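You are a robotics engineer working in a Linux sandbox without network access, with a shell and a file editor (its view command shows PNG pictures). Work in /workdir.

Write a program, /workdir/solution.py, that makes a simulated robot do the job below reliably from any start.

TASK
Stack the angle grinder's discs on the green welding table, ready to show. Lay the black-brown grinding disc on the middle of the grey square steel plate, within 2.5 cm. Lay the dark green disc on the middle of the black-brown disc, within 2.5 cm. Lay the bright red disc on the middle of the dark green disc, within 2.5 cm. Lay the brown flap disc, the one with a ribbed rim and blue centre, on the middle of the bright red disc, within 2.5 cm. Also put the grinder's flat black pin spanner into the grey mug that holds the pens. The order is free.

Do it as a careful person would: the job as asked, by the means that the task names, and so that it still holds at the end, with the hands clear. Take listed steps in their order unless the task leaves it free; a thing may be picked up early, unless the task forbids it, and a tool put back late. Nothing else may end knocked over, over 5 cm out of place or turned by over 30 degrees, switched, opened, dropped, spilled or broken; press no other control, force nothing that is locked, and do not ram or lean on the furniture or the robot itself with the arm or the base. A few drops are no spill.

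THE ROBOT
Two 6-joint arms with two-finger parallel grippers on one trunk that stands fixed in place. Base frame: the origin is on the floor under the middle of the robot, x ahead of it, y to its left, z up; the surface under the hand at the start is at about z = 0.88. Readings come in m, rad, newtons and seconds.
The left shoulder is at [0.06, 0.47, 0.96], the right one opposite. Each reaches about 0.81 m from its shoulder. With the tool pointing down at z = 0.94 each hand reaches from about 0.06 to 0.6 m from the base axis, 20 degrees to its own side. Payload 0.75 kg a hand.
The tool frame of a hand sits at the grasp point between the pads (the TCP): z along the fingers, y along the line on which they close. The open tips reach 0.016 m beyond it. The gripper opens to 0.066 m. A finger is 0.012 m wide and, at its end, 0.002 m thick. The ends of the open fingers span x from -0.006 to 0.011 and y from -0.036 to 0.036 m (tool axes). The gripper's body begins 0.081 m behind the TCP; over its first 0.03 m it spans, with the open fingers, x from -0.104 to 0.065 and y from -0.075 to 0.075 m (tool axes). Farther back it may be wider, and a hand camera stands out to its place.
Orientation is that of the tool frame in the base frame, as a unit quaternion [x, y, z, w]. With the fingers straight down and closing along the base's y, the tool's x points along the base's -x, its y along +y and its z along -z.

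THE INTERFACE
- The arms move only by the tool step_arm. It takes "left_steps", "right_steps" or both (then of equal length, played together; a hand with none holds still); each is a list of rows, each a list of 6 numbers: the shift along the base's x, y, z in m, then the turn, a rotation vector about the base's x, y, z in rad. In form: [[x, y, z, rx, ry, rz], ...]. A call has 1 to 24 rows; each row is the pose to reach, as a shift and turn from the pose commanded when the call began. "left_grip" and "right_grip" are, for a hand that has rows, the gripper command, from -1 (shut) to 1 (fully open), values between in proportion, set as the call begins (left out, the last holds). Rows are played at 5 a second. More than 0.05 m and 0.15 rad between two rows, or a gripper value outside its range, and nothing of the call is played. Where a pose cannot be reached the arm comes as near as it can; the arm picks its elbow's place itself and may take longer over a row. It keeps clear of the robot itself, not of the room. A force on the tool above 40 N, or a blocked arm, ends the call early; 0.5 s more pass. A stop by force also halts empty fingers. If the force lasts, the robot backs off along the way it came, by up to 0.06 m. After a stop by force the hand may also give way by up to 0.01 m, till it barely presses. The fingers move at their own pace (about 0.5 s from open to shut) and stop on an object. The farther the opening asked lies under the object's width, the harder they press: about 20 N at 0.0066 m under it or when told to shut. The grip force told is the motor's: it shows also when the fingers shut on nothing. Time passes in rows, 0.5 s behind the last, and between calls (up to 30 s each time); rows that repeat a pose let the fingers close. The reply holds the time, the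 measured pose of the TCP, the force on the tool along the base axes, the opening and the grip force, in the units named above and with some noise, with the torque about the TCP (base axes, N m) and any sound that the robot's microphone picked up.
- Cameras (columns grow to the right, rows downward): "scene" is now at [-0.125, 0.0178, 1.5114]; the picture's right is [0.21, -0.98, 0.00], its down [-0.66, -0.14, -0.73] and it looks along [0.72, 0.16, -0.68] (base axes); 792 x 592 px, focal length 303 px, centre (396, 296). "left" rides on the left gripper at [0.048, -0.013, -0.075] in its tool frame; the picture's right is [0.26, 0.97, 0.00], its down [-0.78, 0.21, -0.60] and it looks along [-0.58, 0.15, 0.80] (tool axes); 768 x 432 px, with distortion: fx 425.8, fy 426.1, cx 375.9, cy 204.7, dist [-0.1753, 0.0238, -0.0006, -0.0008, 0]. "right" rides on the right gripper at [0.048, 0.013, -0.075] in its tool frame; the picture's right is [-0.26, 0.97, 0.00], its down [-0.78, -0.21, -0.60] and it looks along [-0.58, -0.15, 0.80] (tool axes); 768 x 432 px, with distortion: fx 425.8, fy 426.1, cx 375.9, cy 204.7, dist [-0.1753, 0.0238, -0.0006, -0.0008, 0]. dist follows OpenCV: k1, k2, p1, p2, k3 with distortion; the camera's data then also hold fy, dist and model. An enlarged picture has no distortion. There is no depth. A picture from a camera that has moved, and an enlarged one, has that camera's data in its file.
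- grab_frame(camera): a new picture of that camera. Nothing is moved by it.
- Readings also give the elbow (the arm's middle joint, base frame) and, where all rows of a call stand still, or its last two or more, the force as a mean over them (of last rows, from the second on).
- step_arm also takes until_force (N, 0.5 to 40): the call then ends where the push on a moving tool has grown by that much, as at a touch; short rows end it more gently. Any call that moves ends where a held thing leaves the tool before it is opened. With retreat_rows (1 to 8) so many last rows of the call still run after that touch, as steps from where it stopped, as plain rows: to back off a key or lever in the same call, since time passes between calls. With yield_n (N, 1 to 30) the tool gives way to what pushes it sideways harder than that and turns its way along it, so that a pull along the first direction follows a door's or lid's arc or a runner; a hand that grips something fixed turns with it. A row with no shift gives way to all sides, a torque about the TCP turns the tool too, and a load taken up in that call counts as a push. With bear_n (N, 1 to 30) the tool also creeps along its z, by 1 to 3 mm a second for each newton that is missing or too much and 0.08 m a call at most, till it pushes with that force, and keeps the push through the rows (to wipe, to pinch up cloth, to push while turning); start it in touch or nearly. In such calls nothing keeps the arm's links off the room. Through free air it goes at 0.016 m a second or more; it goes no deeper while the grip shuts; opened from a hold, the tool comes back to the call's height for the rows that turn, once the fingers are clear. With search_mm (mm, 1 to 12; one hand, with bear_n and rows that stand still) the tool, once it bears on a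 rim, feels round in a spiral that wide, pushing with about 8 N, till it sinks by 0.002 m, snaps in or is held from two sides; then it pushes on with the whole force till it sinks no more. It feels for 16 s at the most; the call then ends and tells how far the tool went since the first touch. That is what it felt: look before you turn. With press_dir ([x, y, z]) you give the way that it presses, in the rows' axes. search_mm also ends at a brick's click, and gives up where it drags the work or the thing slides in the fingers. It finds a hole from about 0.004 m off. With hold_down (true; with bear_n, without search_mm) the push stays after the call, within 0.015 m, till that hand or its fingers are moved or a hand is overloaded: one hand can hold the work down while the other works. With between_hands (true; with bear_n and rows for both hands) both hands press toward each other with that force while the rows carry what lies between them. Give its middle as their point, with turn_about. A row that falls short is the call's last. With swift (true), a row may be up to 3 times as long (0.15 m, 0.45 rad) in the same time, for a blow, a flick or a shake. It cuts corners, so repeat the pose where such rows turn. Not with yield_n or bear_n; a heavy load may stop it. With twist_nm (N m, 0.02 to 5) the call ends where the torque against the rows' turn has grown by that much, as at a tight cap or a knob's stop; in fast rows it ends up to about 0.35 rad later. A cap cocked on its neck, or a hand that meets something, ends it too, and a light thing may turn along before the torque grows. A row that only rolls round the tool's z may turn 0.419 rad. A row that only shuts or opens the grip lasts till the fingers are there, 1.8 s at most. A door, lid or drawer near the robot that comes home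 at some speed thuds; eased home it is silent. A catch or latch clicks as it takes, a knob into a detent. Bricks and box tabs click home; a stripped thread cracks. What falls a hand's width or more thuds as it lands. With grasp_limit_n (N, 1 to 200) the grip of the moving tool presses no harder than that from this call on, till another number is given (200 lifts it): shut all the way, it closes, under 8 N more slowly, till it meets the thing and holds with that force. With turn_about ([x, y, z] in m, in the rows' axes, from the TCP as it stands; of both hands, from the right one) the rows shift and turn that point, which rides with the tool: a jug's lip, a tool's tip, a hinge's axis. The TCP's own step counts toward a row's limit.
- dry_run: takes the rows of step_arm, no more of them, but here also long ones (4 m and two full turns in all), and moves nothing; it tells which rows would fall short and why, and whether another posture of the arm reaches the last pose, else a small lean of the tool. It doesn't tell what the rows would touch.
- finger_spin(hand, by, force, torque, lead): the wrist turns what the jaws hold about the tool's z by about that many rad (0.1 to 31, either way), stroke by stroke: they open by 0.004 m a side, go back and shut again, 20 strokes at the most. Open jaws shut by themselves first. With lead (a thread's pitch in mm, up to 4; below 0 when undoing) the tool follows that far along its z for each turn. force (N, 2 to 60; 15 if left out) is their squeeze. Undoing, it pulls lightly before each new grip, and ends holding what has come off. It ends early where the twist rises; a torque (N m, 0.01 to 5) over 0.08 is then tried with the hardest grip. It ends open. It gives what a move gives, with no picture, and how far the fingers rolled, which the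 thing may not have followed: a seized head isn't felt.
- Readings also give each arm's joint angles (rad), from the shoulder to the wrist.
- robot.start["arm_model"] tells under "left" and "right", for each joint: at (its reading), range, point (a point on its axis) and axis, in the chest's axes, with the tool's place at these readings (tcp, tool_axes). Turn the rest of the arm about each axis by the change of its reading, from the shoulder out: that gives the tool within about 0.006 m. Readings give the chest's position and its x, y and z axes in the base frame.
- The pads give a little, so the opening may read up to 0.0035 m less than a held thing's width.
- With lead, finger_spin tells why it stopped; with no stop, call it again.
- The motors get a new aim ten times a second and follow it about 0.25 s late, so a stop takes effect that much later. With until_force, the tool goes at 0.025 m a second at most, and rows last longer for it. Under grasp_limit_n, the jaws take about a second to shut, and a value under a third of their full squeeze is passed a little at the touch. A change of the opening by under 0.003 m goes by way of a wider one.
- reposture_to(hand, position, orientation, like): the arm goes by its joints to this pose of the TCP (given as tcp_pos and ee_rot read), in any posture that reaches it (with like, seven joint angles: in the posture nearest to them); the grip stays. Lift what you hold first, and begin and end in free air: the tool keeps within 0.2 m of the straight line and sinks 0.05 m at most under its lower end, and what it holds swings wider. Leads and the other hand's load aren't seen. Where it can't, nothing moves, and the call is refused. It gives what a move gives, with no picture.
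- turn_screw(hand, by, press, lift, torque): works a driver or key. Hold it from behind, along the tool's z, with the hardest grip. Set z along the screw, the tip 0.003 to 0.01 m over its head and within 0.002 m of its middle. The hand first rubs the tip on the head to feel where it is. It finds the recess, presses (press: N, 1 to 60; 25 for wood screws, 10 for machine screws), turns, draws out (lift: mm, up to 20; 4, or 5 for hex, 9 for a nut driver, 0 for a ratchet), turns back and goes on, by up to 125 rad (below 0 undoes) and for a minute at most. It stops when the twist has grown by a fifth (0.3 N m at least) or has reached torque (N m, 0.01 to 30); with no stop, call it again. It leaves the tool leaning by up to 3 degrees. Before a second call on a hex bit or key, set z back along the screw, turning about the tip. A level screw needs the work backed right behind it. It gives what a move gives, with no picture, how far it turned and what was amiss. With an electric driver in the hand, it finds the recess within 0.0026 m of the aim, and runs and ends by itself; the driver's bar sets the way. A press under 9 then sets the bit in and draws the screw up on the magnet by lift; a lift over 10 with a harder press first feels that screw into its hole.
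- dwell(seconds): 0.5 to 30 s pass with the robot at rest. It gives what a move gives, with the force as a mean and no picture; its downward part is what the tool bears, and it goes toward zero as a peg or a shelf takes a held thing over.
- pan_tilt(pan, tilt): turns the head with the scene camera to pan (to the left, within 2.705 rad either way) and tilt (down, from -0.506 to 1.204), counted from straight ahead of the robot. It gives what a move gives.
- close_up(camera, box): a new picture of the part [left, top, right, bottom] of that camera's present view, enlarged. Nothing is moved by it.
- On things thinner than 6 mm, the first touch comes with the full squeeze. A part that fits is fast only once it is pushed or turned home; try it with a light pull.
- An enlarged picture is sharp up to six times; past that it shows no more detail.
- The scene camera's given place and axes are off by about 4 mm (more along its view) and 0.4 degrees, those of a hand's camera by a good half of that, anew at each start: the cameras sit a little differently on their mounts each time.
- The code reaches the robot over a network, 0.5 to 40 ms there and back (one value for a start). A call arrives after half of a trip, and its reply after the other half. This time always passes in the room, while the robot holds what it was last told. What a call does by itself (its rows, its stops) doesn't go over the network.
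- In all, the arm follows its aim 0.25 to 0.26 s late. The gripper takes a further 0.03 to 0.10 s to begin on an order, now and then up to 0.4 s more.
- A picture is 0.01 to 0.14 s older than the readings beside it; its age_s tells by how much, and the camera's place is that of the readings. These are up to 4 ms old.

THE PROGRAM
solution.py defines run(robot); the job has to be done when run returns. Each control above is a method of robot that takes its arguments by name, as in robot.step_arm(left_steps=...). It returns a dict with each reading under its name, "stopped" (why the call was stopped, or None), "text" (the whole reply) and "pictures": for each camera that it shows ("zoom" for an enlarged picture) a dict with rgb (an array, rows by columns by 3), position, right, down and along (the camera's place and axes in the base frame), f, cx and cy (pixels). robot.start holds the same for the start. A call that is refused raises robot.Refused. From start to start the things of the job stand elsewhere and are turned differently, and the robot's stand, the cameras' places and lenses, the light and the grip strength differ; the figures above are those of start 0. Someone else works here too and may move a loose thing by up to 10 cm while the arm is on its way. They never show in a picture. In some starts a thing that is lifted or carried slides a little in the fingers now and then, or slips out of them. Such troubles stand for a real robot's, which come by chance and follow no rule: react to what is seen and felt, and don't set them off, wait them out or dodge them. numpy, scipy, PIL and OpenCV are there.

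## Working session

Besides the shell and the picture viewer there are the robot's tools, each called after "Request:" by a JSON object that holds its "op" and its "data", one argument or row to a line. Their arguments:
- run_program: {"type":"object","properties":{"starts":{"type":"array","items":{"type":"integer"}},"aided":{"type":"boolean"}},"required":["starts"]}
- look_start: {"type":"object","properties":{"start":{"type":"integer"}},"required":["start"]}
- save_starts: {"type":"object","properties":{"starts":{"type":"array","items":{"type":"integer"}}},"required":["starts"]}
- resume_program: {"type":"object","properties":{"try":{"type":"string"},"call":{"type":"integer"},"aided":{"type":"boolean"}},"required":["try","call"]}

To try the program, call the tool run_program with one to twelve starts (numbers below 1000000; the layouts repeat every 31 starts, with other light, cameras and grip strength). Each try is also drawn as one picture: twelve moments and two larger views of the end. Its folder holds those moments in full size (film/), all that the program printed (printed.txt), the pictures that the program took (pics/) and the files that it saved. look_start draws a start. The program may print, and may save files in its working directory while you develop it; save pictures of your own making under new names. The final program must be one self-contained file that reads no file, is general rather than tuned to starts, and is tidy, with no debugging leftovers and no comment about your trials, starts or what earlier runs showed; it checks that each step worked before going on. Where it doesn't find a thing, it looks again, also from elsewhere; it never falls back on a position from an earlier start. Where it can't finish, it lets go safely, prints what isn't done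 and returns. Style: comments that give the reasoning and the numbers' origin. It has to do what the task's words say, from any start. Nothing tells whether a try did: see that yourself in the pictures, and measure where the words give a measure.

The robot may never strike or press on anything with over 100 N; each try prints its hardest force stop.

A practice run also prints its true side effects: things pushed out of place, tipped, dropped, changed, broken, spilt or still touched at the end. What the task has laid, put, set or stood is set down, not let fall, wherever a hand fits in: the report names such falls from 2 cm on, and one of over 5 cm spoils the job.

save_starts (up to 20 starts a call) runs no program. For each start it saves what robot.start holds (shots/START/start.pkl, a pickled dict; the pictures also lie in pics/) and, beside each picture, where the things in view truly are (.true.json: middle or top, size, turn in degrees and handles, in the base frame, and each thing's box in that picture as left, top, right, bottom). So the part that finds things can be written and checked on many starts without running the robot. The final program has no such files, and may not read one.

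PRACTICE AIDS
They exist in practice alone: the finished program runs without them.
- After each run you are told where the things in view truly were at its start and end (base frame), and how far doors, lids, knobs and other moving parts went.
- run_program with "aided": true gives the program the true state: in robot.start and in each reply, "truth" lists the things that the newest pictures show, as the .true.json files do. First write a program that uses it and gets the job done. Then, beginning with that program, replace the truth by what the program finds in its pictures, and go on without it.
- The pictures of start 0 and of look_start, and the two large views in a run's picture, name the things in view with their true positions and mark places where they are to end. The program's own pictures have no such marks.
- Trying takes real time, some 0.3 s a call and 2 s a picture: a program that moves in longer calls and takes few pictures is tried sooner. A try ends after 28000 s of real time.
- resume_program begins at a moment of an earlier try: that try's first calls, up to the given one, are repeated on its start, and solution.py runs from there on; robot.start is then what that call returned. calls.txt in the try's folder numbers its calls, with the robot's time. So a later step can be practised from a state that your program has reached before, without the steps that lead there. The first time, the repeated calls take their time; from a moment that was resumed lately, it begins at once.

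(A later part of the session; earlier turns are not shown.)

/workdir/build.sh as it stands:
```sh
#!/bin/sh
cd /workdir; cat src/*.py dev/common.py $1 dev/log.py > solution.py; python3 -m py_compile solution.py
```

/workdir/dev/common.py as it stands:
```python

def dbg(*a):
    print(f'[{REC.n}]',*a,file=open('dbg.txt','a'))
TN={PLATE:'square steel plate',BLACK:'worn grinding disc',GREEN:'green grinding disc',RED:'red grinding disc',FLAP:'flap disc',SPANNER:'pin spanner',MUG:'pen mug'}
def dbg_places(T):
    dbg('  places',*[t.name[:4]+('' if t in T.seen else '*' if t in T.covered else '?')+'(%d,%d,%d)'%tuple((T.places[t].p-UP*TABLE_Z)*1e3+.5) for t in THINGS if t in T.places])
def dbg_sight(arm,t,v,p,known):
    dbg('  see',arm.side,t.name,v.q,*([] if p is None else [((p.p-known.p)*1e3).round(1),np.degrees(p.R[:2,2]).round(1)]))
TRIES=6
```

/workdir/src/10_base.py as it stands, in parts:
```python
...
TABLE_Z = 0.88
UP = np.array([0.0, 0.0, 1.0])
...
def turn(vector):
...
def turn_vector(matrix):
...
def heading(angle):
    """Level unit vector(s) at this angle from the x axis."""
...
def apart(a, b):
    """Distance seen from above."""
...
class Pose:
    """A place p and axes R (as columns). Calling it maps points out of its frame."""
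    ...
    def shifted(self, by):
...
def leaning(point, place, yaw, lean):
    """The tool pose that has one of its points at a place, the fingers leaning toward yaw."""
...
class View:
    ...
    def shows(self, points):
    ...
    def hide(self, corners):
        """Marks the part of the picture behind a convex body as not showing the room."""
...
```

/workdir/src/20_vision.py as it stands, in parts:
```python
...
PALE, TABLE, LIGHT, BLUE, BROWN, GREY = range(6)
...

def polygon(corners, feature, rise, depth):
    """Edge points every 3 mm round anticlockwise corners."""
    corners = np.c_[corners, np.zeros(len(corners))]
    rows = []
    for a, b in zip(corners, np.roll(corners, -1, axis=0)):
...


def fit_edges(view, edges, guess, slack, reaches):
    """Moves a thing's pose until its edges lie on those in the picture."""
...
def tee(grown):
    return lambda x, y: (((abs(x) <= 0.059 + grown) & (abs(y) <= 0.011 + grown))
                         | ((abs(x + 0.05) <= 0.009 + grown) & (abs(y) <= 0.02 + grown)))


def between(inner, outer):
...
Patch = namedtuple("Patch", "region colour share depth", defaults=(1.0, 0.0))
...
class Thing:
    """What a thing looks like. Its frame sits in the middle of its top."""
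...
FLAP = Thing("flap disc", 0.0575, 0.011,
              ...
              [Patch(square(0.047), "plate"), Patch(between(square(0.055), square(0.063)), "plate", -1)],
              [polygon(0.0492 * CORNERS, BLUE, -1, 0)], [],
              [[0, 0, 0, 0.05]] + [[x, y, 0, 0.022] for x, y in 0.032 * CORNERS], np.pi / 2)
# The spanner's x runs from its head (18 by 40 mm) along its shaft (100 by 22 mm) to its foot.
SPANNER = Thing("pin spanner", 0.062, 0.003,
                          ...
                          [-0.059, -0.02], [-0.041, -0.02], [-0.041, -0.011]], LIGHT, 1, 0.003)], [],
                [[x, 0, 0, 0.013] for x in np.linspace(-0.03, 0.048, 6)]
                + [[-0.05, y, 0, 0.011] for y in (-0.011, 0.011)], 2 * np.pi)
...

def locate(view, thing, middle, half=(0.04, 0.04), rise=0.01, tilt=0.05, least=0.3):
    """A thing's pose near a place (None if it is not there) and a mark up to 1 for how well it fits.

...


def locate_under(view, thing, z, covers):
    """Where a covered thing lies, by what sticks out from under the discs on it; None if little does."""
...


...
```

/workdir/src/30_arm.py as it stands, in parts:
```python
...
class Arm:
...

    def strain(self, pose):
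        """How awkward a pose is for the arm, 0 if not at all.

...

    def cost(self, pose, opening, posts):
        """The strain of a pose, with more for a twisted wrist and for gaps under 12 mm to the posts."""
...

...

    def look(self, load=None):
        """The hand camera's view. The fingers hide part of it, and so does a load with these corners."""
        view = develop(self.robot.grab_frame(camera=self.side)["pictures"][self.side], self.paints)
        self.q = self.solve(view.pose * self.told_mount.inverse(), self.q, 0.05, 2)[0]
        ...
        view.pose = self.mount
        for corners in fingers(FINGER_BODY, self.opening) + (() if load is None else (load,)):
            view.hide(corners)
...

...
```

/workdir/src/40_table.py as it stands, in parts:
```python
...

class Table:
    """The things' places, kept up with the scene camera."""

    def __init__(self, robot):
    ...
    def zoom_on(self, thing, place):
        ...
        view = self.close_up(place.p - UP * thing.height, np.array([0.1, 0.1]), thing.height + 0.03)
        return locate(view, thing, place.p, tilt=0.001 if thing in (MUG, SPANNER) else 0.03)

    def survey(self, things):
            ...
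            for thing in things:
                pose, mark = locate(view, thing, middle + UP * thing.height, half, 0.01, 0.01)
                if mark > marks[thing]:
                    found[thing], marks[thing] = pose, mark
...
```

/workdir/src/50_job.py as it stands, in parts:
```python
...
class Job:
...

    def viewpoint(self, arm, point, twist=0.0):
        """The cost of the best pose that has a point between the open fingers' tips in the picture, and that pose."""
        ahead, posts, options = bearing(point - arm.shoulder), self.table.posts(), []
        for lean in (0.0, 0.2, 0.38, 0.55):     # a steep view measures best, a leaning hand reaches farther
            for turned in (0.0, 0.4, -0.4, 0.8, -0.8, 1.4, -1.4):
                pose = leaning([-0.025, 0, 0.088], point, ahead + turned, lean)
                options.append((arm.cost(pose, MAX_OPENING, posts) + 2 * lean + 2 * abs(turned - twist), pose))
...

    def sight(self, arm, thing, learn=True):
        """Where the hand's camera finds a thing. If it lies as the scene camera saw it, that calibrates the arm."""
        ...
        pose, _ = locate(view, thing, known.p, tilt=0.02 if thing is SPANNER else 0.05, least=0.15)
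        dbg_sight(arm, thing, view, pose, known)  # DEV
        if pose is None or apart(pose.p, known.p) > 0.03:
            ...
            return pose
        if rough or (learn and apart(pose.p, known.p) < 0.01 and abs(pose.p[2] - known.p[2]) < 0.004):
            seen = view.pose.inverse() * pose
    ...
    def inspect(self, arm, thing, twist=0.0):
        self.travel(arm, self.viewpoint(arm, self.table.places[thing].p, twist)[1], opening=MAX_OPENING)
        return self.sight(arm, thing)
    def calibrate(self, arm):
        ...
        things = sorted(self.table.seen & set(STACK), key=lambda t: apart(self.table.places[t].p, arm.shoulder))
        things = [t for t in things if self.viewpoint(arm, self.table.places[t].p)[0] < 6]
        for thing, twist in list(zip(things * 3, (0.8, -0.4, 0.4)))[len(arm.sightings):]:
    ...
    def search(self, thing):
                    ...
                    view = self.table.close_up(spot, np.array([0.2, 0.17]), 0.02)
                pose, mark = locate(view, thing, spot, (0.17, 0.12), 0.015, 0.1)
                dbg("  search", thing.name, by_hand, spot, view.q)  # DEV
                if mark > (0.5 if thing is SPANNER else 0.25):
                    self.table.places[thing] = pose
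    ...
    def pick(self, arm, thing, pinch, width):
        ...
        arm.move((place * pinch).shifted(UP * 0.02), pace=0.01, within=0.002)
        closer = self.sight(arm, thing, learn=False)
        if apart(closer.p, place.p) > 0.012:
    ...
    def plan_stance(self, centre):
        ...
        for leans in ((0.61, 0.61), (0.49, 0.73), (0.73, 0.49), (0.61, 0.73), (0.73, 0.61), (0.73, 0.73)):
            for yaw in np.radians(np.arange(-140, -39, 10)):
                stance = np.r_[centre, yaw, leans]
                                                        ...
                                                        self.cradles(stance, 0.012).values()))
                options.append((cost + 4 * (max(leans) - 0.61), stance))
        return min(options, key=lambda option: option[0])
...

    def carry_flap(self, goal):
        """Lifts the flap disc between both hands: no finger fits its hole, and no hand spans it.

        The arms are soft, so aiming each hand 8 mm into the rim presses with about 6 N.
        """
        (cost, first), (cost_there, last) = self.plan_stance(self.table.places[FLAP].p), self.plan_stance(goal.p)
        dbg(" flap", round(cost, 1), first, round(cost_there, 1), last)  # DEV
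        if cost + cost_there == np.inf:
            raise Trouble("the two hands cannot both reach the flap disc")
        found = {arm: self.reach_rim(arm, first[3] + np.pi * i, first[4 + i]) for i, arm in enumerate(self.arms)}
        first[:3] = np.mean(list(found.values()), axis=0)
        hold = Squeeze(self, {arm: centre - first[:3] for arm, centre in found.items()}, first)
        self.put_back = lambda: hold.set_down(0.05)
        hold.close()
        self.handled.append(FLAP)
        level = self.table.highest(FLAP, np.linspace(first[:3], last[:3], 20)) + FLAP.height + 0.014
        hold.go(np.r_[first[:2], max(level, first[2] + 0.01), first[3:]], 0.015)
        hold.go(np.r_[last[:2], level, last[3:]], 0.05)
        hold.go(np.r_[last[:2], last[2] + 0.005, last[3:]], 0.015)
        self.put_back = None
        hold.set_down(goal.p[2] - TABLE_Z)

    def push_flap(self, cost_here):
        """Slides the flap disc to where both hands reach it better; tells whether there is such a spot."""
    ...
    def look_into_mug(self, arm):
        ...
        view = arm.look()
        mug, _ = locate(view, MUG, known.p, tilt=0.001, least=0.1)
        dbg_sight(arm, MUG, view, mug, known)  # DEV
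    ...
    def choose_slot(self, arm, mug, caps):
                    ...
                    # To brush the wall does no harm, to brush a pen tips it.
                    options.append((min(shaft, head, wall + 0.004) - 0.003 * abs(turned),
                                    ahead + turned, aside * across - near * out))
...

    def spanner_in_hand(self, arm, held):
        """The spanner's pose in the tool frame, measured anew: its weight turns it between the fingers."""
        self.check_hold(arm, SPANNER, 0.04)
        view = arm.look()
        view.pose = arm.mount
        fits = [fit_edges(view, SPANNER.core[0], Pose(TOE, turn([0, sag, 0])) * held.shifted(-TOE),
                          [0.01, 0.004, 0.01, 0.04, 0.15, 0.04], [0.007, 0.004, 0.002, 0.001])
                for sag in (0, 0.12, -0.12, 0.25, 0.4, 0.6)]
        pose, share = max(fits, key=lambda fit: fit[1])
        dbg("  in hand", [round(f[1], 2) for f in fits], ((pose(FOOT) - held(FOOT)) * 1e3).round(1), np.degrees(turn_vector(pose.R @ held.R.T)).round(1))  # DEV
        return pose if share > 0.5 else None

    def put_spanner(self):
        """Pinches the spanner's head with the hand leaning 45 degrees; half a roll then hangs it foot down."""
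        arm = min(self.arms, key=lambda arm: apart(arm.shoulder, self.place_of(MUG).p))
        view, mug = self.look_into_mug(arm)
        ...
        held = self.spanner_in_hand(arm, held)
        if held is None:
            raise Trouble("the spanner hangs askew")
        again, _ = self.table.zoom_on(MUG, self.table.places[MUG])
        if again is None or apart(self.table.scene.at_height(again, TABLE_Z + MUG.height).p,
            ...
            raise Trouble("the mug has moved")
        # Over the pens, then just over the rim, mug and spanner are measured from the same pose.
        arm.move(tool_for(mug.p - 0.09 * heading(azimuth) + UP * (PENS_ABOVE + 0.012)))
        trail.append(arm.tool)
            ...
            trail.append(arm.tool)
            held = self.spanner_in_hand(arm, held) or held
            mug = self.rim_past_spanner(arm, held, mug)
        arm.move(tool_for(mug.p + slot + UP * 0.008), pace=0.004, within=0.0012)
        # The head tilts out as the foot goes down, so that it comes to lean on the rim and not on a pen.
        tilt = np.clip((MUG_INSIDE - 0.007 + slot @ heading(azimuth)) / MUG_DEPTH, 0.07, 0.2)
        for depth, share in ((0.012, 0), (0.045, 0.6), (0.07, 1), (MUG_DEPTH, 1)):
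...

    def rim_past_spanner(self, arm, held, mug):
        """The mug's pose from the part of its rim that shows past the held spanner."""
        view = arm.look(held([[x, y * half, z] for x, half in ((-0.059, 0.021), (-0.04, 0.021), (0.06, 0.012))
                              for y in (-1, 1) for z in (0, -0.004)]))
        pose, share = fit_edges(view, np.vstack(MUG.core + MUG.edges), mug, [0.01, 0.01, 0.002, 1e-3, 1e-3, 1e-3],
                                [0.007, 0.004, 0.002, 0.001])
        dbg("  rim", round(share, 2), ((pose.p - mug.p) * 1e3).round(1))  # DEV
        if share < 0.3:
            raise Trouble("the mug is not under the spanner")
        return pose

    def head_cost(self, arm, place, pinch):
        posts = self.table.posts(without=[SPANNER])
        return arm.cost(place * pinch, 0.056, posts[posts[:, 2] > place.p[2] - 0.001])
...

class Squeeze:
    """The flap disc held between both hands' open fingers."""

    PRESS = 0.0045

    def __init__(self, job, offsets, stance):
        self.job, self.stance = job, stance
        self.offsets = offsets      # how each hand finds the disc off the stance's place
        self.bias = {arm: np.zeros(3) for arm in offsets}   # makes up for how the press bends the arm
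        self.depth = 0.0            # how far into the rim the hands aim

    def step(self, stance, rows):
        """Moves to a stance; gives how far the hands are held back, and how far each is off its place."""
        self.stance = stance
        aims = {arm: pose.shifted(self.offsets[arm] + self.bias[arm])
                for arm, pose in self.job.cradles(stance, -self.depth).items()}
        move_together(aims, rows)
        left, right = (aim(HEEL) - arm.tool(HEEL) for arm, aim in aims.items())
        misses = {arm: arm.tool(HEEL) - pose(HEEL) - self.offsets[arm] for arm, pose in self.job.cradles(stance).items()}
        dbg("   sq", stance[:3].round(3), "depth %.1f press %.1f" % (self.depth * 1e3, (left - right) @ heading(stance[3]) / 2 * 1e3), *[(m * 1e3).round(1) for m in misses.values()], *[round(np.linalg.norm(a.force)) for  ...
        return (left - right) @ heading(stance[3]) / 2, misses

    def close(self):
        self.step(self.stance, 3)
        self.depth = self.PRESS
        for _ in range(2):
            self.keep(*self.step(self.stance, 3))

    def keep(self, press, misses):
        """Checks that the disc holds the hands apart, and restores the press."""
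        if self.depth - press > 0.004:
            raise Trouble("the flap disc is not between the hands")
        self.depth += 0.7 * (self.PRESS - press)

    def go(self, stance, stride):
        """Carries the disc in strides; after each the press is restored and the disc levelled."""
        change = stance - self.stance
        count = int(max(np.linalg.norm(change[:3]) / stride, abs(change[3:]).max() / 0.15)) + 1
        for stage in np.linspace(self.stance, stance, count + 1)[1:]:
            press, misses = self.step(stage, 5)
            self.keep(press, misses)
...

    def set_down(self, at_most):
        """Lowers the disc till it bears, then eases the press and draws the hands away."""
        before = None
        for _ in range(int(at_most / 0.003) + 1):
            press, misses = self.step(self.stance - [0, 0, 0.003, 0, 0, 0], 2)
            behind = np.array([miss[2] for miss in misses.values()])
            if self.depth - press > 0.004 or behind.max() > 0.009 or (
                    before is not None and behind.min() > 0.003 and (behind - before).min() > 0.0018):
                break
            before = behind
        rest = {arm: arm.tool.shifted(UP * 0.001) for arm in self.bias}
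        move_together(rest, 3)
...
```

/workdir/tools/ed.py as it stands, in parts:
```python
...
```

View /tmp/m.png

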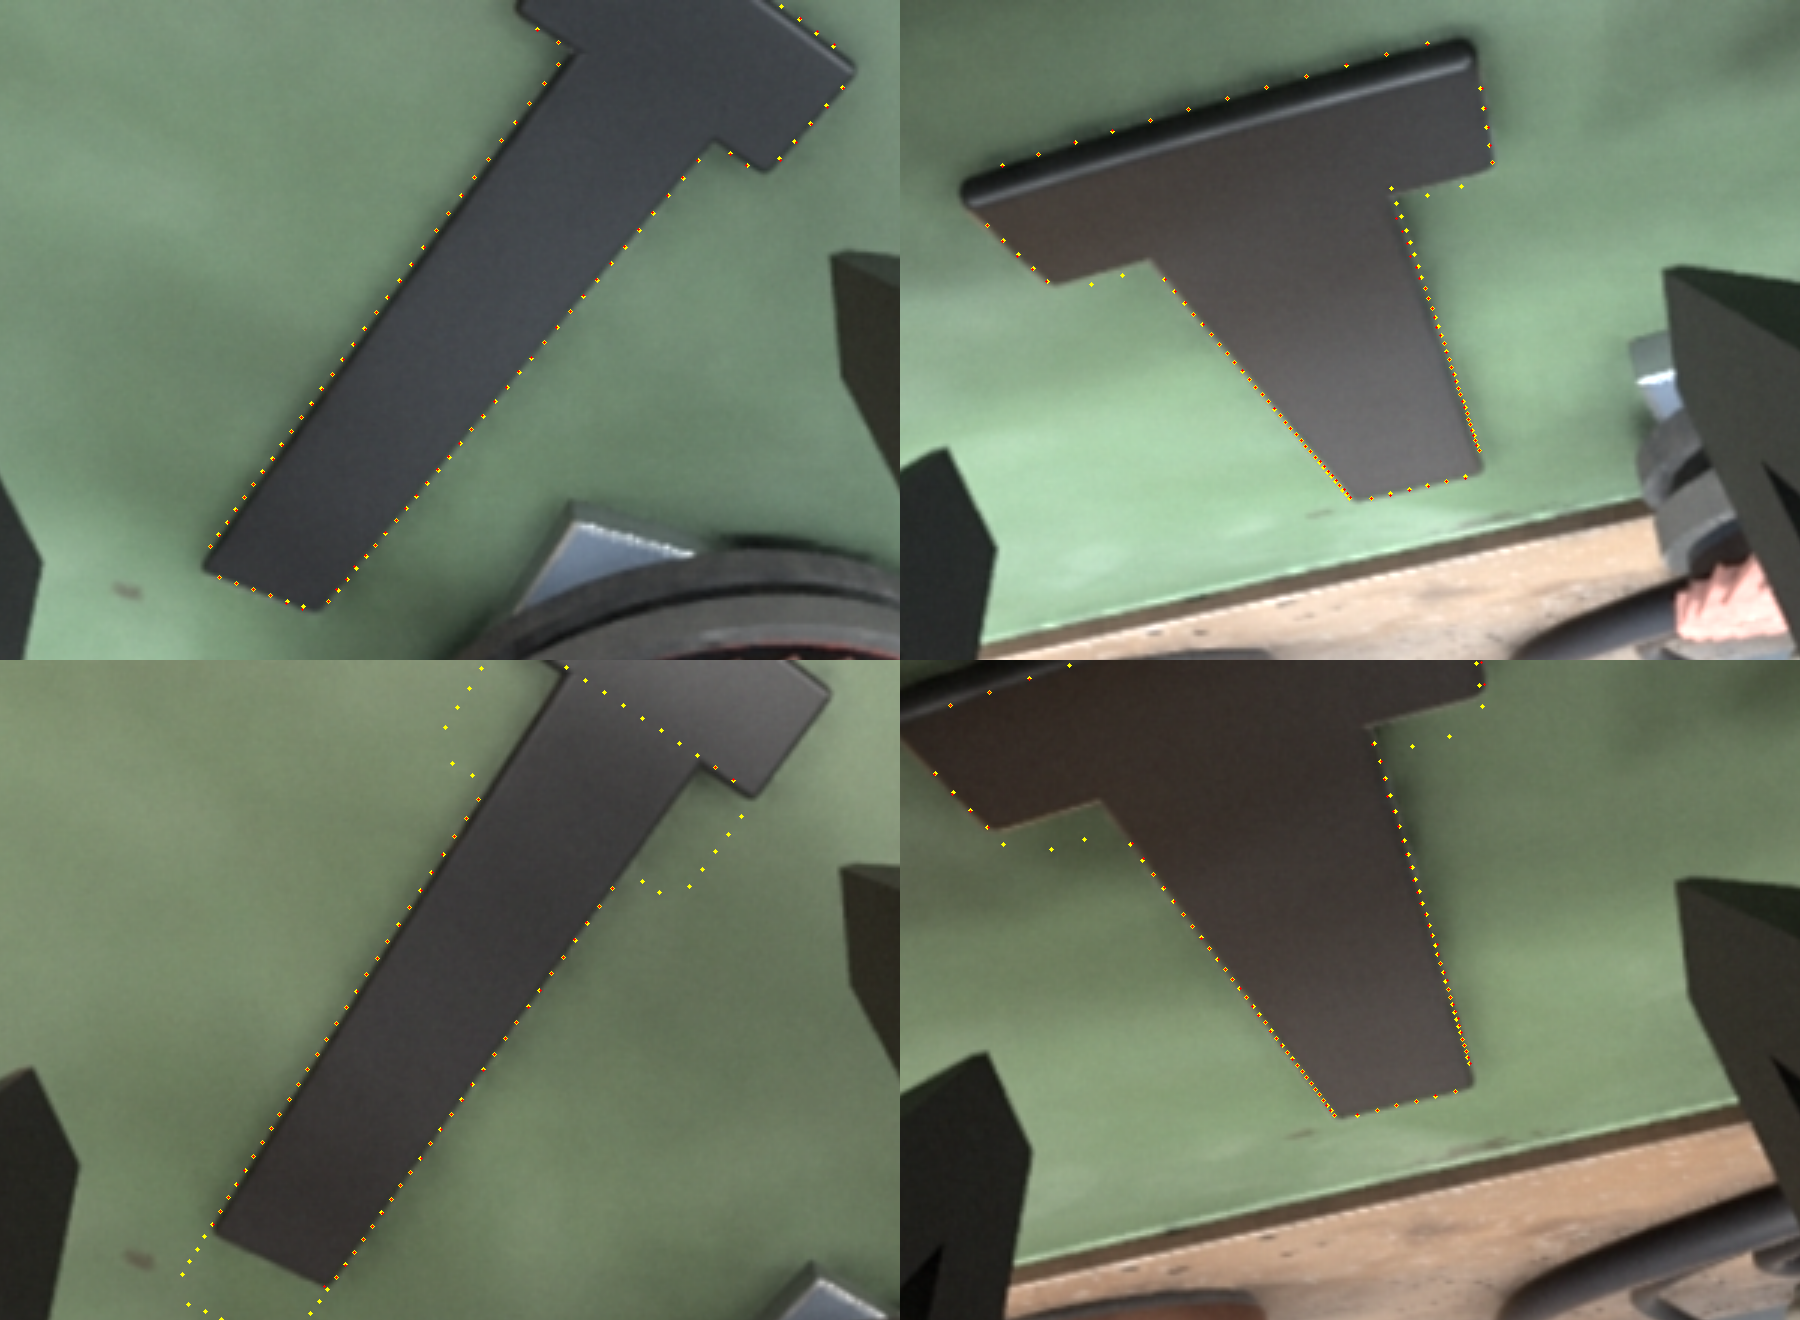

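```bash
cd /workdir; python3 - <<'E'
exec(open('tools/ed.py').read())
# ---- vision
cut(V,'def polygon(','    rows = []','''def polygon(corners, z, feature, rise, depth):
    """Edge points every 3 mm round anticlockwise corners."""
    corners = np.c_[corners, np.full(len(corners), z)]
''')
sub(V,'polygon(0.0492 * CORNERS, BLUE','polygon(0.0492 * CORNERS, 0, BLUE')
sub(V,'(abs(x + 0.05) <= 0.009 + grown)','(abs(x + 0.051) <= 0.008 + grown)')
cut(V,"# The spanner's x runs","                [[x, 0, 0, 0.013]",'''# The spanner's x runs from its head (16 by 40 mm) along its shaft (102 by 22 mm) to its foot.
# Its edges are rounded, so its outline lies 0.3 mm inside these sizes.
HALF_TEE = np.array([[0.0587, 0.0107], [-0.0433, 0.0107], [-0.0433, 0.0197], [-0.0587, 0.0197]])
SPANNER = Thing("pin spanner", 0.062, 0.003,
                [Patch(tee(-0.002), "black"), Patch(between(tee(0.004), tee(0.011)), "black", -1)],
                [polygon(np.vstack([HALF_TEE, HALF_TEE[::-1] * [1, -1]]), -0.0005, LIGHT, 1, 0.0023)], [],
''')
cut(V,'def locate(','def locate_under','''def locate(view, thing, expected, half=(0.04, 0.04), rise=0.01, tilt=0.05, least=0.3):
    """A thing's pose near the expected one (None if it is not there) and a mark up to 1 for how well it fits.

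    Its height and tilt may be off by about rise and tilt; its colours must score least or more.
    """
    score, pose = match_colours(view, thing, expected.p, half)
    view.q = (round(score, 2),)  # DEV
    if score < least:
        return None, 0.0
    slack = [0.02, 0.02, rise, tilt, tilt, 0.2 if thing.period else 1e-3]

    def refine(guess):
        guess = fit_edges(view, np.vstack(thing.core), guess, slack[:3] + [1e-3, 1e-3, slack[5]], [0.007, 0.004])[0]
        return fit_edges(view, np.vstack(thing.core + thing.edges), guess, slack, [0.004, 0.002, 0.001])

    guesses = [pose]
    if thing is SPANNER:    # sheen greys parts of it, which shifts the colours' match along its shaft
        guesses += [pose.shifted(by * pose.R[:, 0]) for by in (-0.012, 0.012, -0.024, 0.024)] + [expected]
    pose, share = max(map(refine, guesses), key=lambda fit: fit[1])
    view.q = (round(score, 2), round(share, 2))  # DEV
    return (pose, score * share) if share > 0.35 else (None, 0.0)


''')
sub(T,'locate(view, thing, place.p, tilt','locate(view, thing, place, tilt')
sub(T,'locate(view, thing, middle + UP * thing.height, half, 0.01, 0.01)\n                if mark > marks[thing]:',
 'locate(view, thing, Pose(middle + UP * thing.height), half, 0.01, 0.01)\n                if mark > max(marks[thing], LOOKALIKE * (thing is SPANNER)):')
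sub(T,'\n\nclass Table','LOOKALIKE = 0.45    # dark cables and table edges get marks of up to 0.3 as the spanner\n\n\nclass Table')
# ---- job
cut(J,'    def sight(','        dbg_sight(arm, thing, view','''    def sight(self, arm, thing, again=None):
        """Where the hand's camera finds a thing, for the first time or again near a pose.

        A first sight of a thing that lies as the scene camera saw it also calibrates the arm.
        """
        known, view = again or self.table.places[thing], arm.look()
        pose, _ = locate(view, thing, known, tilt=0.02 if thing is SPANNER else 0.05, least=0.15)
''')
sub(J,'if rough or (learn and apart(pose.p, known.p) < 0.01 and abs(pose.p[2] - known.p[2]) < 0.004):','if not again and (rough or (apart(pose.p, known.p) < 0.01 and abs(pose.p[2] - known.p[2]) < 0.004)):')
sub(J,'self.sight(arm, thing, learn=False)','self.sight(arm, thing, place)')
cut(J,'    def viewpoint(','        ahead, posts','''    def viewpoint(self, arm, thing, twist=0.0):
        """The cost of the best pose that has a thing between the open fingers' tips in the picture, and that pose."""
        point = self.table.places[thing].p
        shown_at = [-0.045 if thing is SPANNER else -0.025, 0, 0.088]   # the spanner must show from end to end
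''')
sub(J,'leaning([-0.025, 0, 0.088], point','leaning(shown_at, point')
sub(J,'self.viewpoint(arm, self.table.places[thing].p, twist)','self.viewpoint(arm, thing, twist)')
sub(J,'self.viewpoint(arm, self.table.places[t].p)','self.viewpoint(arm, t)')
sub(J,'locate(view, thing, spot, (0.17','locate(view, thing, Pose(spot), (0.17')
sub(J,'(0.5 if thing is SPANNER else 0.25)','(LOOKALIKE if thing is SPANNER else 0.25)')
sub(J,'locate(view, MUG, known.p, tilt','locate(view, MUG, known, tilt')
sub(J,'wall + 0.004)','wall + 0.002)')
cut(J,'    def carry_flap(','    def push_flap','''    def carry_flap(self, goal):
        """Lifts the flap disc between both hands: no finger fits its hole, and no hand spans it."""
        (cost, first), (cost_there, last) = self.plan_stance(self.table.places[FLAP].p), self.plan_stance(goal.p)
        dbg(" flap", round(cost, 1), first, round(cost_there, 1), last)  # DEV
        if cost + cost_there == np.inf:
            raise Trouble("the two hands cannot both reach the flap disc")
        found = {arm: self.reach_rim(arm, first[3] + np.pi * i, first[4 + i]) for i, arm in enumerate(self.arms)}
        first[:3] = np.mean(list(found.values()), axis=0)
        hold = Squeeze(self, {arm: centre - first[:3] for arm, centre in found.items()}, first)
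        self.put_back = lambda: hold.set_down(0.05)
        self.handled.append(FLAP)
        hold.take(last[3] - first[3])
        level = self.table.highest(FLAP, np.linspace(first[:3], last[:3], 20)) + FLAP.height + 0.014
        hold.go(np.r_[first[:2], max(level, hold.stance[2]), hold.stance[3:]], 0.015)
        hold.go(np.r_[last[:2], level, last[3:]], 0.04)
        hold.go(np.r_[last[:2], last[2] + 0.005, last[3:]], 0.015)
        self.put_back = None
        hold.set_down(goal.p[2] - TABLE_Z)

''')
cut(J,'class Squeeze','    def set_down','''class Squeeze:
    """The flap disc held between both hands' open fingers.

    The arms are soft: for each millimetre that the hands aim into the rim, they press with about 1.5 N.
    """

    LIGHT, FIRM = 0.003, 0.006

    def __init__(self, job, offsets, stance):
        self.job, self.stance = job, stance
        self.offsets = offsets      # how each hand finds the disc off the stance's place
        self.bias = {arm: UP * 0.001 for arm in offsets}    # makes up for how the press bends the arm
        self.depth = 0.0            # how far into the rim the hands aim
        self.seat = 0.0             # how far into it they get

    def step(self, stance, rows):
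        """Moves to a stance; gives how far each hand is off its place."""
        self.stance = stance
        move_together({arm: pose.shifted(self.offsets[arm] + self.bias[arm])
                       for arm, pose in self.job.cradles(stance, -self.depth).items()}, rows)
        misses = {arm: arm.tool(HEEL) - pose(HEEL) - self.offsets[arm] for arm, pose in self.job.cradles(stance).items()}
        left, right = misses.values()
        self.seat = (left - right) @ heading(stance[3]) / 2
        dbg("   sq", stance[:4].round(3), "depth %.1f seat %.1f" % (self.depth * 1e3, self.seat * 1e3), *[(m * 1e3).round(1) for m in misses.values()], *["%.3f:%.0f" % (np.linalg.norm(a.tool(WRIST) - a.shoulder), np.linalg.norm(a.force)) for a in misses])  # DEV
        return misses

    def press(self, stance):
        """The firmest press with which, friction added, the force readings stay 4 N short of the 40 N stop."""
        friction = max(arm.friction(pose) for arm, pose in self.job.cradles(stance).items())
        return np.clip((33 - friction) / 1700, 0.004, self.FIRM)

    def take(self, toward):
        """Lifts the disc a little.

        The fingers slide on some stretches of its uneven rim, about 5 degrees long. So the hold is
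        tried with a light press first, and moved on round the rim if the disc stays behind.
        """
        first = self.stance
        for turned, press in ((0, self.LIGHT), (7, self.LIGHT), (-4, self.LIGHT), (3, 0.0045), (9, self.FIRM)):
            down = first + [0, 0, 0, np.copysign(1, toward) * np.radians(turned), 0, 0]
            up = down + [0, 0, 0.014, 0, 0, 0]
            if turned:
                self.depth = -0.007
                for stance in (self.stance, up, down):
                    self.step(stance, 3)
            for self.depth in (0, 0.0045):      # seats all four fingers
                self.step(down, 3)
            seated = self.seat
            if abs(seated) > 0.003:
                raise Trouble("the flap disc is not between the hands")
            self.depth = seated + min(press, self.press(up))
            self.step(down, 2)
            self.step(up, 5)
            self.depth = seated + self.press(up)
            self.step(up, 2)
            if self.seat - seated < 0.0015:
                return
        raise Trouble("the fingers slide off the flap disc")

    def go(self, stance, stride):
        """Carries the disc in strides; after each it is checked for and levelled, and the press restored."""
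        change = stance - self.stance
        count = int(max(np.linalg.norm(change[:3]) / stride, abs(change[3:]).max() / 0.12)) + 1
        for stage in np.linspace(self.stance, stance, count + 1)[1:]:
            seated = self.seat
            self.depth = seated + self.press(stage)
            misses = self.step(stage, 5)
            if self.seat - seated > 0.0025 or self.seat > 0.005:
                raise Trouble("the flap disc has slipped from the hands")
            common = np.mean(list(misses.values()), axis=0)
            for arm, miss in misses.items():
                self.bias[arm] -= 0.6 * np.r_[common[:2], miss[2]]

''')
cut(J,'        before = None\n        for _ in range(int(at_most','        rest = {arm','''        before = None
        for _ in range(int(at_most / 0.003) + 1):
            if self.depth - self.seat < 0.002:      # nothing is held
                break
            behind = np.array([miss[2] for miss in self.step(self.stance - [0, 0, 0.003, 0, 0, 0], 2).values()])
            if behind.max() > 0.009 or (before is not None and behind.min() > 0.003 and min(behind - before) > 0.0018):
                break
            before = behind
''')
cut(A,'    def strain(','    def cost(','''    def friction(self, pose):
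        """The force on the tool that friction alone shows as the arm moves through a pose.

        Upper arm and forearm are 0.303 m each. As they straighten, the elbow's friction (3.6 N m
        in the readings) shows as ever more force, and 40 N stop a move.
        """
        reach = np.linalg.norm(pose(WRIST) - self.shoulder)
        return 3.6 / np.sqrt(0.303 ** 2 - reach ** 2 / 4) if reach < 0.595 else np.inf

    def strain(self, pose):
        """How awkward a pose is for the arm, stretched or folded; 0 if not at all."""
        if apart(pose(WRIST), self.shoulder) < 0.1:
            return np.inf
        return max((self.friction(pose) - 20) / 6, (0.27 - np.linalg.norm(pose(WRIST) - self.shoulder)) / 0.035, 0) ** 2

''')
sub(J,'''                options.append((cost + 4 * (max(leans) - 0.61), stance))''','''                # Where friction shows as more than 23 N, the hands cannot press firmly.
                cost += sum(max(arm.friction(pose) - 22, 0) ** 2 for arm, pose in self.cradles(stance).items()) / 5
                options.append((cost + 2 * (max(leans) - 0.61), stance))''')
sub(J,'np.arange(-140, -39, 10)','np.arange(-140, -39, 5)')
cut(J,'    def spanner_in_hand','    def put_spanner','''    def spanner_in_hand(self, arm, held):
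        """The spanner's pose in the tool frame, measured against the table: its weight turns it between the fingers."""
        self.check_hold(arm, SPANNER, 0.04)
        view = arm.look()
        view.pose = arm.mount
        fits = [fit_edges(view, SPANNER.core[0], Pose(TOE, turn([0, sag, 0])) * held.shifted(-TOE),
                          [0.01, 0.004, 0.01, 0.04, 0.15, 0.04], [0.007, 0.004, 0.002, 0.001])
                for sag in (0, 0.12, -0.12, 0.25, 0.4, 0.6)]
        pose, share = max(fits, key=lambda fit: fit[1])
        dbg("  in hand", [round(f[1], 2) for f in fits], ((pose(FOOT) - held(FOOT)) * 1e3).round(1), np.degrees(turn_vector(pose.R @ held.R.T)).round(1))  # DEV
        if share < 0.7:
            raise Trouble("the spanner hangs askew")
        return pose

''')
cut(J,"        if held is None:\n            raise Trouble(\"the spanner hangs askew\")\n        again","        again, _ =",'')
cut(J,"        # Over the pens, then just","        arm.move(tool_for(mug.p - 0.09","        # Over the pens, then just over the rim, the mug is measured past the spanner.\n")
sub(J,"            held = self.spanner_in_hand(arm, held) or held\n","")
sub(J,"MUG_INSIDE - 0.007 + slot","MUG_INSIDE - 0.0055 + slot")
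cut(J,'    def rim_past_spanner','        pose, share = fit_edges(view, np.vstack(MUG','''    def rim_past_spanner(self, arm, held, mug):
        """Checks that the spanner still hangs as measured; gives the mug's pose from the rim that shows past it."""
        self.check_hold(arm, SPANNER, 0.04)
        view = arm.look()
        spanner = arm.tool * held
        # Against the mug's dark inside only about half of the outline shows.
        share = fit_edges(view, SPANNER.core[0], spanner, [3e-4] * 3 + [0.003] * 3, [0.001])[1]
        dbg("  still", round(share, 2))  # DEV
        if share < 0.3:
            raise Trouble("the spanner has slid between the fingers")
        view.hide(spanner([[x, y * half, z] for x, half in ((-0.059, 0.021), (-0.04, 0.021), (0.06, 0.012))
                           for y in (-1, 1) for z in (0, -0.004)]))
''')
cut(A,'    def look(self','        view = develop','''    def look(self):
        """The hand camera's view; the fingers hide part of it."""
''')
sub(A,' + (() if load is None else (load,))','')
sub(B,'> 0.99\n\n\n','> 0.99\n\n')
E
sed -i '/^TRIES=6/d' dev/common.py; echo 'TRIES=7' >> dev/common.py; ./build.sh
```

```text
(no output)
```

Request:
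{"op": "run_program", "data": {
  "starts": [1,9,11,12]
}}

```text
start 1: the program ran to its end; ended at 469 s after 261 calls; force stops 0; side effects: none; picture: runs/020_start1/film.png
truly, at the start (base frame, m): worn grinding disc middle [0.301, 0.348, 0.882], turned -14.0 degrees; square steel plate middle [0.43, -0.008, 0.883], turned -90.0 degrees; green grinding disc middle [0.276, -0.018, 0.882], turned -5.0 degrees; red grinding disc middle [0.433, -0.274, 0.883], turned 71.0 degrees; flap disc middle [0.309, 0.148, 0.885], turned 76.0 degrees; pin spanner middle [0.381, -0.13, 0.881], turned -90.0 degrees; pen mug middle [0.565, -0.243, 0.931], turned -90.0 degrees; blue paint pen middle [0.544, -0.205, 0.955], turned -85.0 degrees; green paint pen middle [0.557, -0.209, 0.95], turned -85.0 degrees; yellow paint pen middle [0.569, -0.243, 0.95], turned -85.0 degrees; gun hose middle [0.631, 0.084, 0.928]; earth lead middle [0.607, 0.123, 0.892]
truly, at the end (base frame, m): worn grinding disc middle [0.43, -0.006, 0.888], turned 2.0 degrees; square steel plate middle [0.43, -0.008, 0.883], turned -90.0 degrees; green grinding disc middle [0.43, -0.006, 0.893], turned 24.0 degrees; red grinding disc middle [0.43, -0.006, 0.899], turned 100.0 degrees; flap disc middle [0.433, -0.007, 0.907], turned 76.0 degrees; pin spanner middle [0.538, -0.237, 0.949], turned 114.0 degrees; pen mug middle [0.565, -0.243, 0.931], turned -90.0 degrees
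truly, parts that move: gun trigger slides from 0 (shut) to 5 (open) mm: -0 at the start, -0 to -0 on the way, -0 at the end; earth clamp lever turns from 0 (shut) to 22 (open) degrees: -0 at the start, -0 to -0 on the way, -0 at the end; wire speed dial turns from 0 (shut) to 270 (open) degrees: 135 at the start, 135 to 135 on the way, 135 at the end; volts dial turns from 0 (shut) to 270 (open) degrees: 0 at the start, 0 to 0 on the way, 0 at the end
Not done: the pin spanner was not seen in the mug.

start 9: the program ran to its end; ended at 459 s after 273 calls; force stops 0; side effects: none; picture: runs/020_start9/film.png
truly, at the start (base frame, m): worn grinding disc middle [0.32, 0.276, 0.882], turned 141.0 degrees; square steel plate middle [0.4, 0.041, 0.883], turned 89.0 degrees; green grinding disc middle [0.32, -0.1, 0.882], turned -90.0 degrees; red grinding disc middle [0.368, -0.294, 0.883], turned -31.0 degrees; flap disc middle [0.273, 0.029, 0.885], turned 177.0 degrees; pin spanner middle [0.381, -0.18, 0.881], turned -90.0 degrees; pen mug middle [0.565, -0.293, 0.931], turned -90.0 degrees; blue paint pen middle [0.544, -0.255, 0.955], turned -85.0 degrees; green paint pen middle [0.557, -0.259, 0.95], turned -85.0 degrees; yellow paint pen middle [0.569, -0.293, 0.95], turned -85.0 degrees; earth lead middle [0.607, 0.073, 0.892]; gun hose middle [0.631, 0.034, 0.928]; gun trigger middle [0.637, 0.123, 0.898], slid to -0.0 (shut 0.0, open 0.005)
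truly, at the end (base frame, m): worn grinding disc middle [0.402, 0.039, 0.888], turned 142.0 degrees; square steel plate middle [0.4, 0.041, 0.883], turned 89.0 degrees; green grinding disc middle [0.394, 0.037, 0.893], turned -95.0 degrees; red grinding disc middle [0.396, 0.038, 0.899], turned 14.0 degrees; flap disc middle [0.397, 0.038, 0.907], turned -180.0 degrees; pin spanner middle [0.538, -0.287, 0.949], turned 111.0 degrees; pen mug middle [0.565, -0.293, 0.931], turned -90.0 degrees; yellow paint pen middle [0.569, -0.293, 0.95], turned -85.0 degrees; blue paint pen middle [0.544, -0.255, 0.955], turned -85.0 degrees; green paint pen middle [0.557, -0.259, 0.95], turned -85.0 degrees; fan speed dial middle [0.453, 0.812, 0.842], turned to 0.0 degrees (shut 0.0, open 270.0); grinder plug middle [0.584, 0.769, 0.911], turned 148.0 degrees
truly, parts that move: gun trigger slides from 0 (shut) to 5 (open) mm: -0 at the start, -0 to -0 on the way, -0 at the end; fan speed dial turns from 0 (shut) to 270 (open) degrees: 0 at the start, 0 to 0 on the way, 0 at the end; earth clamp lever turns from 0 (shut) to 22 (open) degrees: -0 at the start, -0 to -0 on the way, -0 at the end; wire speed dial turns from 0 (shut) to 270 (open) degrees: 135 at the start, 135 to 135 on the way, 135 at the end; volts dial turns from 0 (shut) to 270 (open) degrees: 0 at the start, 0 to 0 on the way, 0 at the end
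Not done: the pin spanner was not seen in the mug.

start 11: the program ran to its end; ended at 399 s after 215 calls; force stops 0; side effects: none; picture: runs/020_start11/film.png
truly, at the start (base frame, m): worn grinding disc middle [0.328, 0.249, 0.882], turned 88.0 degrees; square steel plate middle [0.43, -0.107, 0.883], turned -90.0 degrees; green grinding disc middle [0.32, -0.15, 0.882], turned -90.0 degrees; red grinding disc middle [0.42, -0.33, 0.883], turned -94.0 degrees; flap disc middle [0.394, 0.044, 0.885], turned -70.0 degrees; pin spanner middle [0.381, -0.23, 0.881], turned -90.0 degrees; pen mug middle [0.565, -0.343, 0.931], turned -90.0 degrees; blue paint pen middle [0.544, -0.305, 0.955], turned -85.0 degrees; green paint pen middle [0.557, -0.309, 0.95], turned -85.0 degrees; yellow paint pen middle [0.569, -0.342, 0.95], turned -85.0 degrees; grinder plug middle [0.584, 0.719, 0.911], turned 148.0 degrees
truly, at the end (base frame, m): worn grinding disc middle [0.322, 0.125, 0.882], turned 57.0 degrees; square steel plate middle [0.43, -0.107, 0.883], turned -90.0 degrees; green grinding disc middle [0.32, -0.15, 0.882], turned -90.0 degrees; red grinding disc middle [0.42, -0.33, 0.883], turned -94.0 degrees; flap disc middle [0.398, 0.039, 0.885], turned -69.0 degrees; pin spanner middle [0.381, -0.23, 0.881], turned -90.0 degrees; pen mug middle [0.565, -0.343, 0.931], turned -90.0 degrees; blue paint pen middle [0.544, -0.305, 0.955], turned -85.0 degrees; yellow paint pen middle [0.569, -0.342, 0.95], turned -85.0 degrees; green paint pen middle [0.557, -0.309, 0.95], turned -85.0 degrees; fan speed dial middle [0.453, 0.762, 0.842], turned to 0.0 degrees (shut 0.0, open 270.0); grinder plug middle [0.584, 0.719, 0.911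], turned 148.0 degrees; fan switch middle [0.456, 0.83, 0.843], turned to -0.0 degrees (shut 0.0, open 46.0)
truly, parts that move: fan speed dial turns from 0 (shut) to 270 (open) degrees: 0 at the start, 0 to 0 on the way, 0 at the end; fan switch turns from 0 (shut) to 46 (open) degrees: -0 at the start, -0 to -0 on the way, -0 at the end; gun trigger slides from 0 (shut) to 5 (open) mm: -0 at the start, -0 to -0 on the way, -0 at the end; earth clamp lever turns from 0 (shut) to 22 (open) degrees: -0 at the start, -0 to -0 on the way, -0 at the end; wire speed dial turns from 0 (shut) to 270 (open) degrees: 135 at the start, 135 to 135 on the way, 135 at the end; volts dial turns from 0 (shut) to 270 (open) degrees: 0 at the start, 0 to 0 on the way, 0 at the end
Not done: the black-brown disc is not in its place in the stack.
Not done: the dark green disc is not in its place in the stack.
Not done: the red disc is not in its place in the stack.
Not done: the flap disc is not in its place in the stack.
Not done: the pin spanner was not seen in the mug.

start 12: the program ran to its end; ended at 458 s after 268 calls; force stops 0; side effects: flap disc was let fall 2 cm into its place; picture: runs/020_start12/film.png
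truly, at the start (base frame, m): worn grinding disc middle [0.345, 0.315, 0.882], turned -90.0 degrees; square steel plate middle [0.479, 0.076, 0.883], turned 175.0 degrees; green grinding disc middle [0.352, 0.024, 0.882], turned 178.0 degrees; red grinding disc middle [0.434, -0.334, 0.883], turned -63.0 degrees; flap disc middle [0.342, 0.173, 0.885], turned -2.0 degrees; pin spanner middle [0.431, -0.08, 0.881], turned -90.0 degrees; pen mug middle [0.615, -0.193, 0.931], turned -90.0 degrees; blue paint pen middle [0.594, -0.155, 0.955], turned -85.0 degrees; green paint pen middle [0.607, -0.159, 0.95], turned -85.0 degrees; yellow paint pen middle [0.619, -0.192, 0.95], turned -85.0 degrees
truly, at the end (base frame, m): worn grinding disc middle [0.477, 0.076, 0.888], turned -122.0 degrees; square steel plate middle [0.479, 0.076, 0.883], turned 175.0 degrees; green grinding disc middle [0.476, 0.076, 0.893], turned 177.0 degrees; red grinding disc middle [0.475, 0.073, 0.899], turned -35.0 degrees; flap disc middle [0.39, 0.136, 0.897], turned 0.0 degrees; pin spanner middle [0.587, -0.185, 0.949], turned 108.0 degrees; pen mug middle [0.615, -0.193, 0.931], turned -90.0 degrees
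truly, parts that move: gun trigger slides from 0 (shut) to 5 (open) mm: -0 at the start, -0 to -0 on the way, -0 at the end; earth clamp lever turns from 0 (shut) to 22 (open) degrees: -0 at the start, -0 to -0 on the way, -0 at the end; wire speed dial turns from 0 (shut) to 270 (open) degrees: 135 at the start, 135 to 135 on the way, 135 at the end; volts dial turns from 0 (shut) to 270 (open) degrees: 0 at the start, 0 to 0 on the way, 0 at the end
Not done: the flap disc is not in its place in the stack.
```

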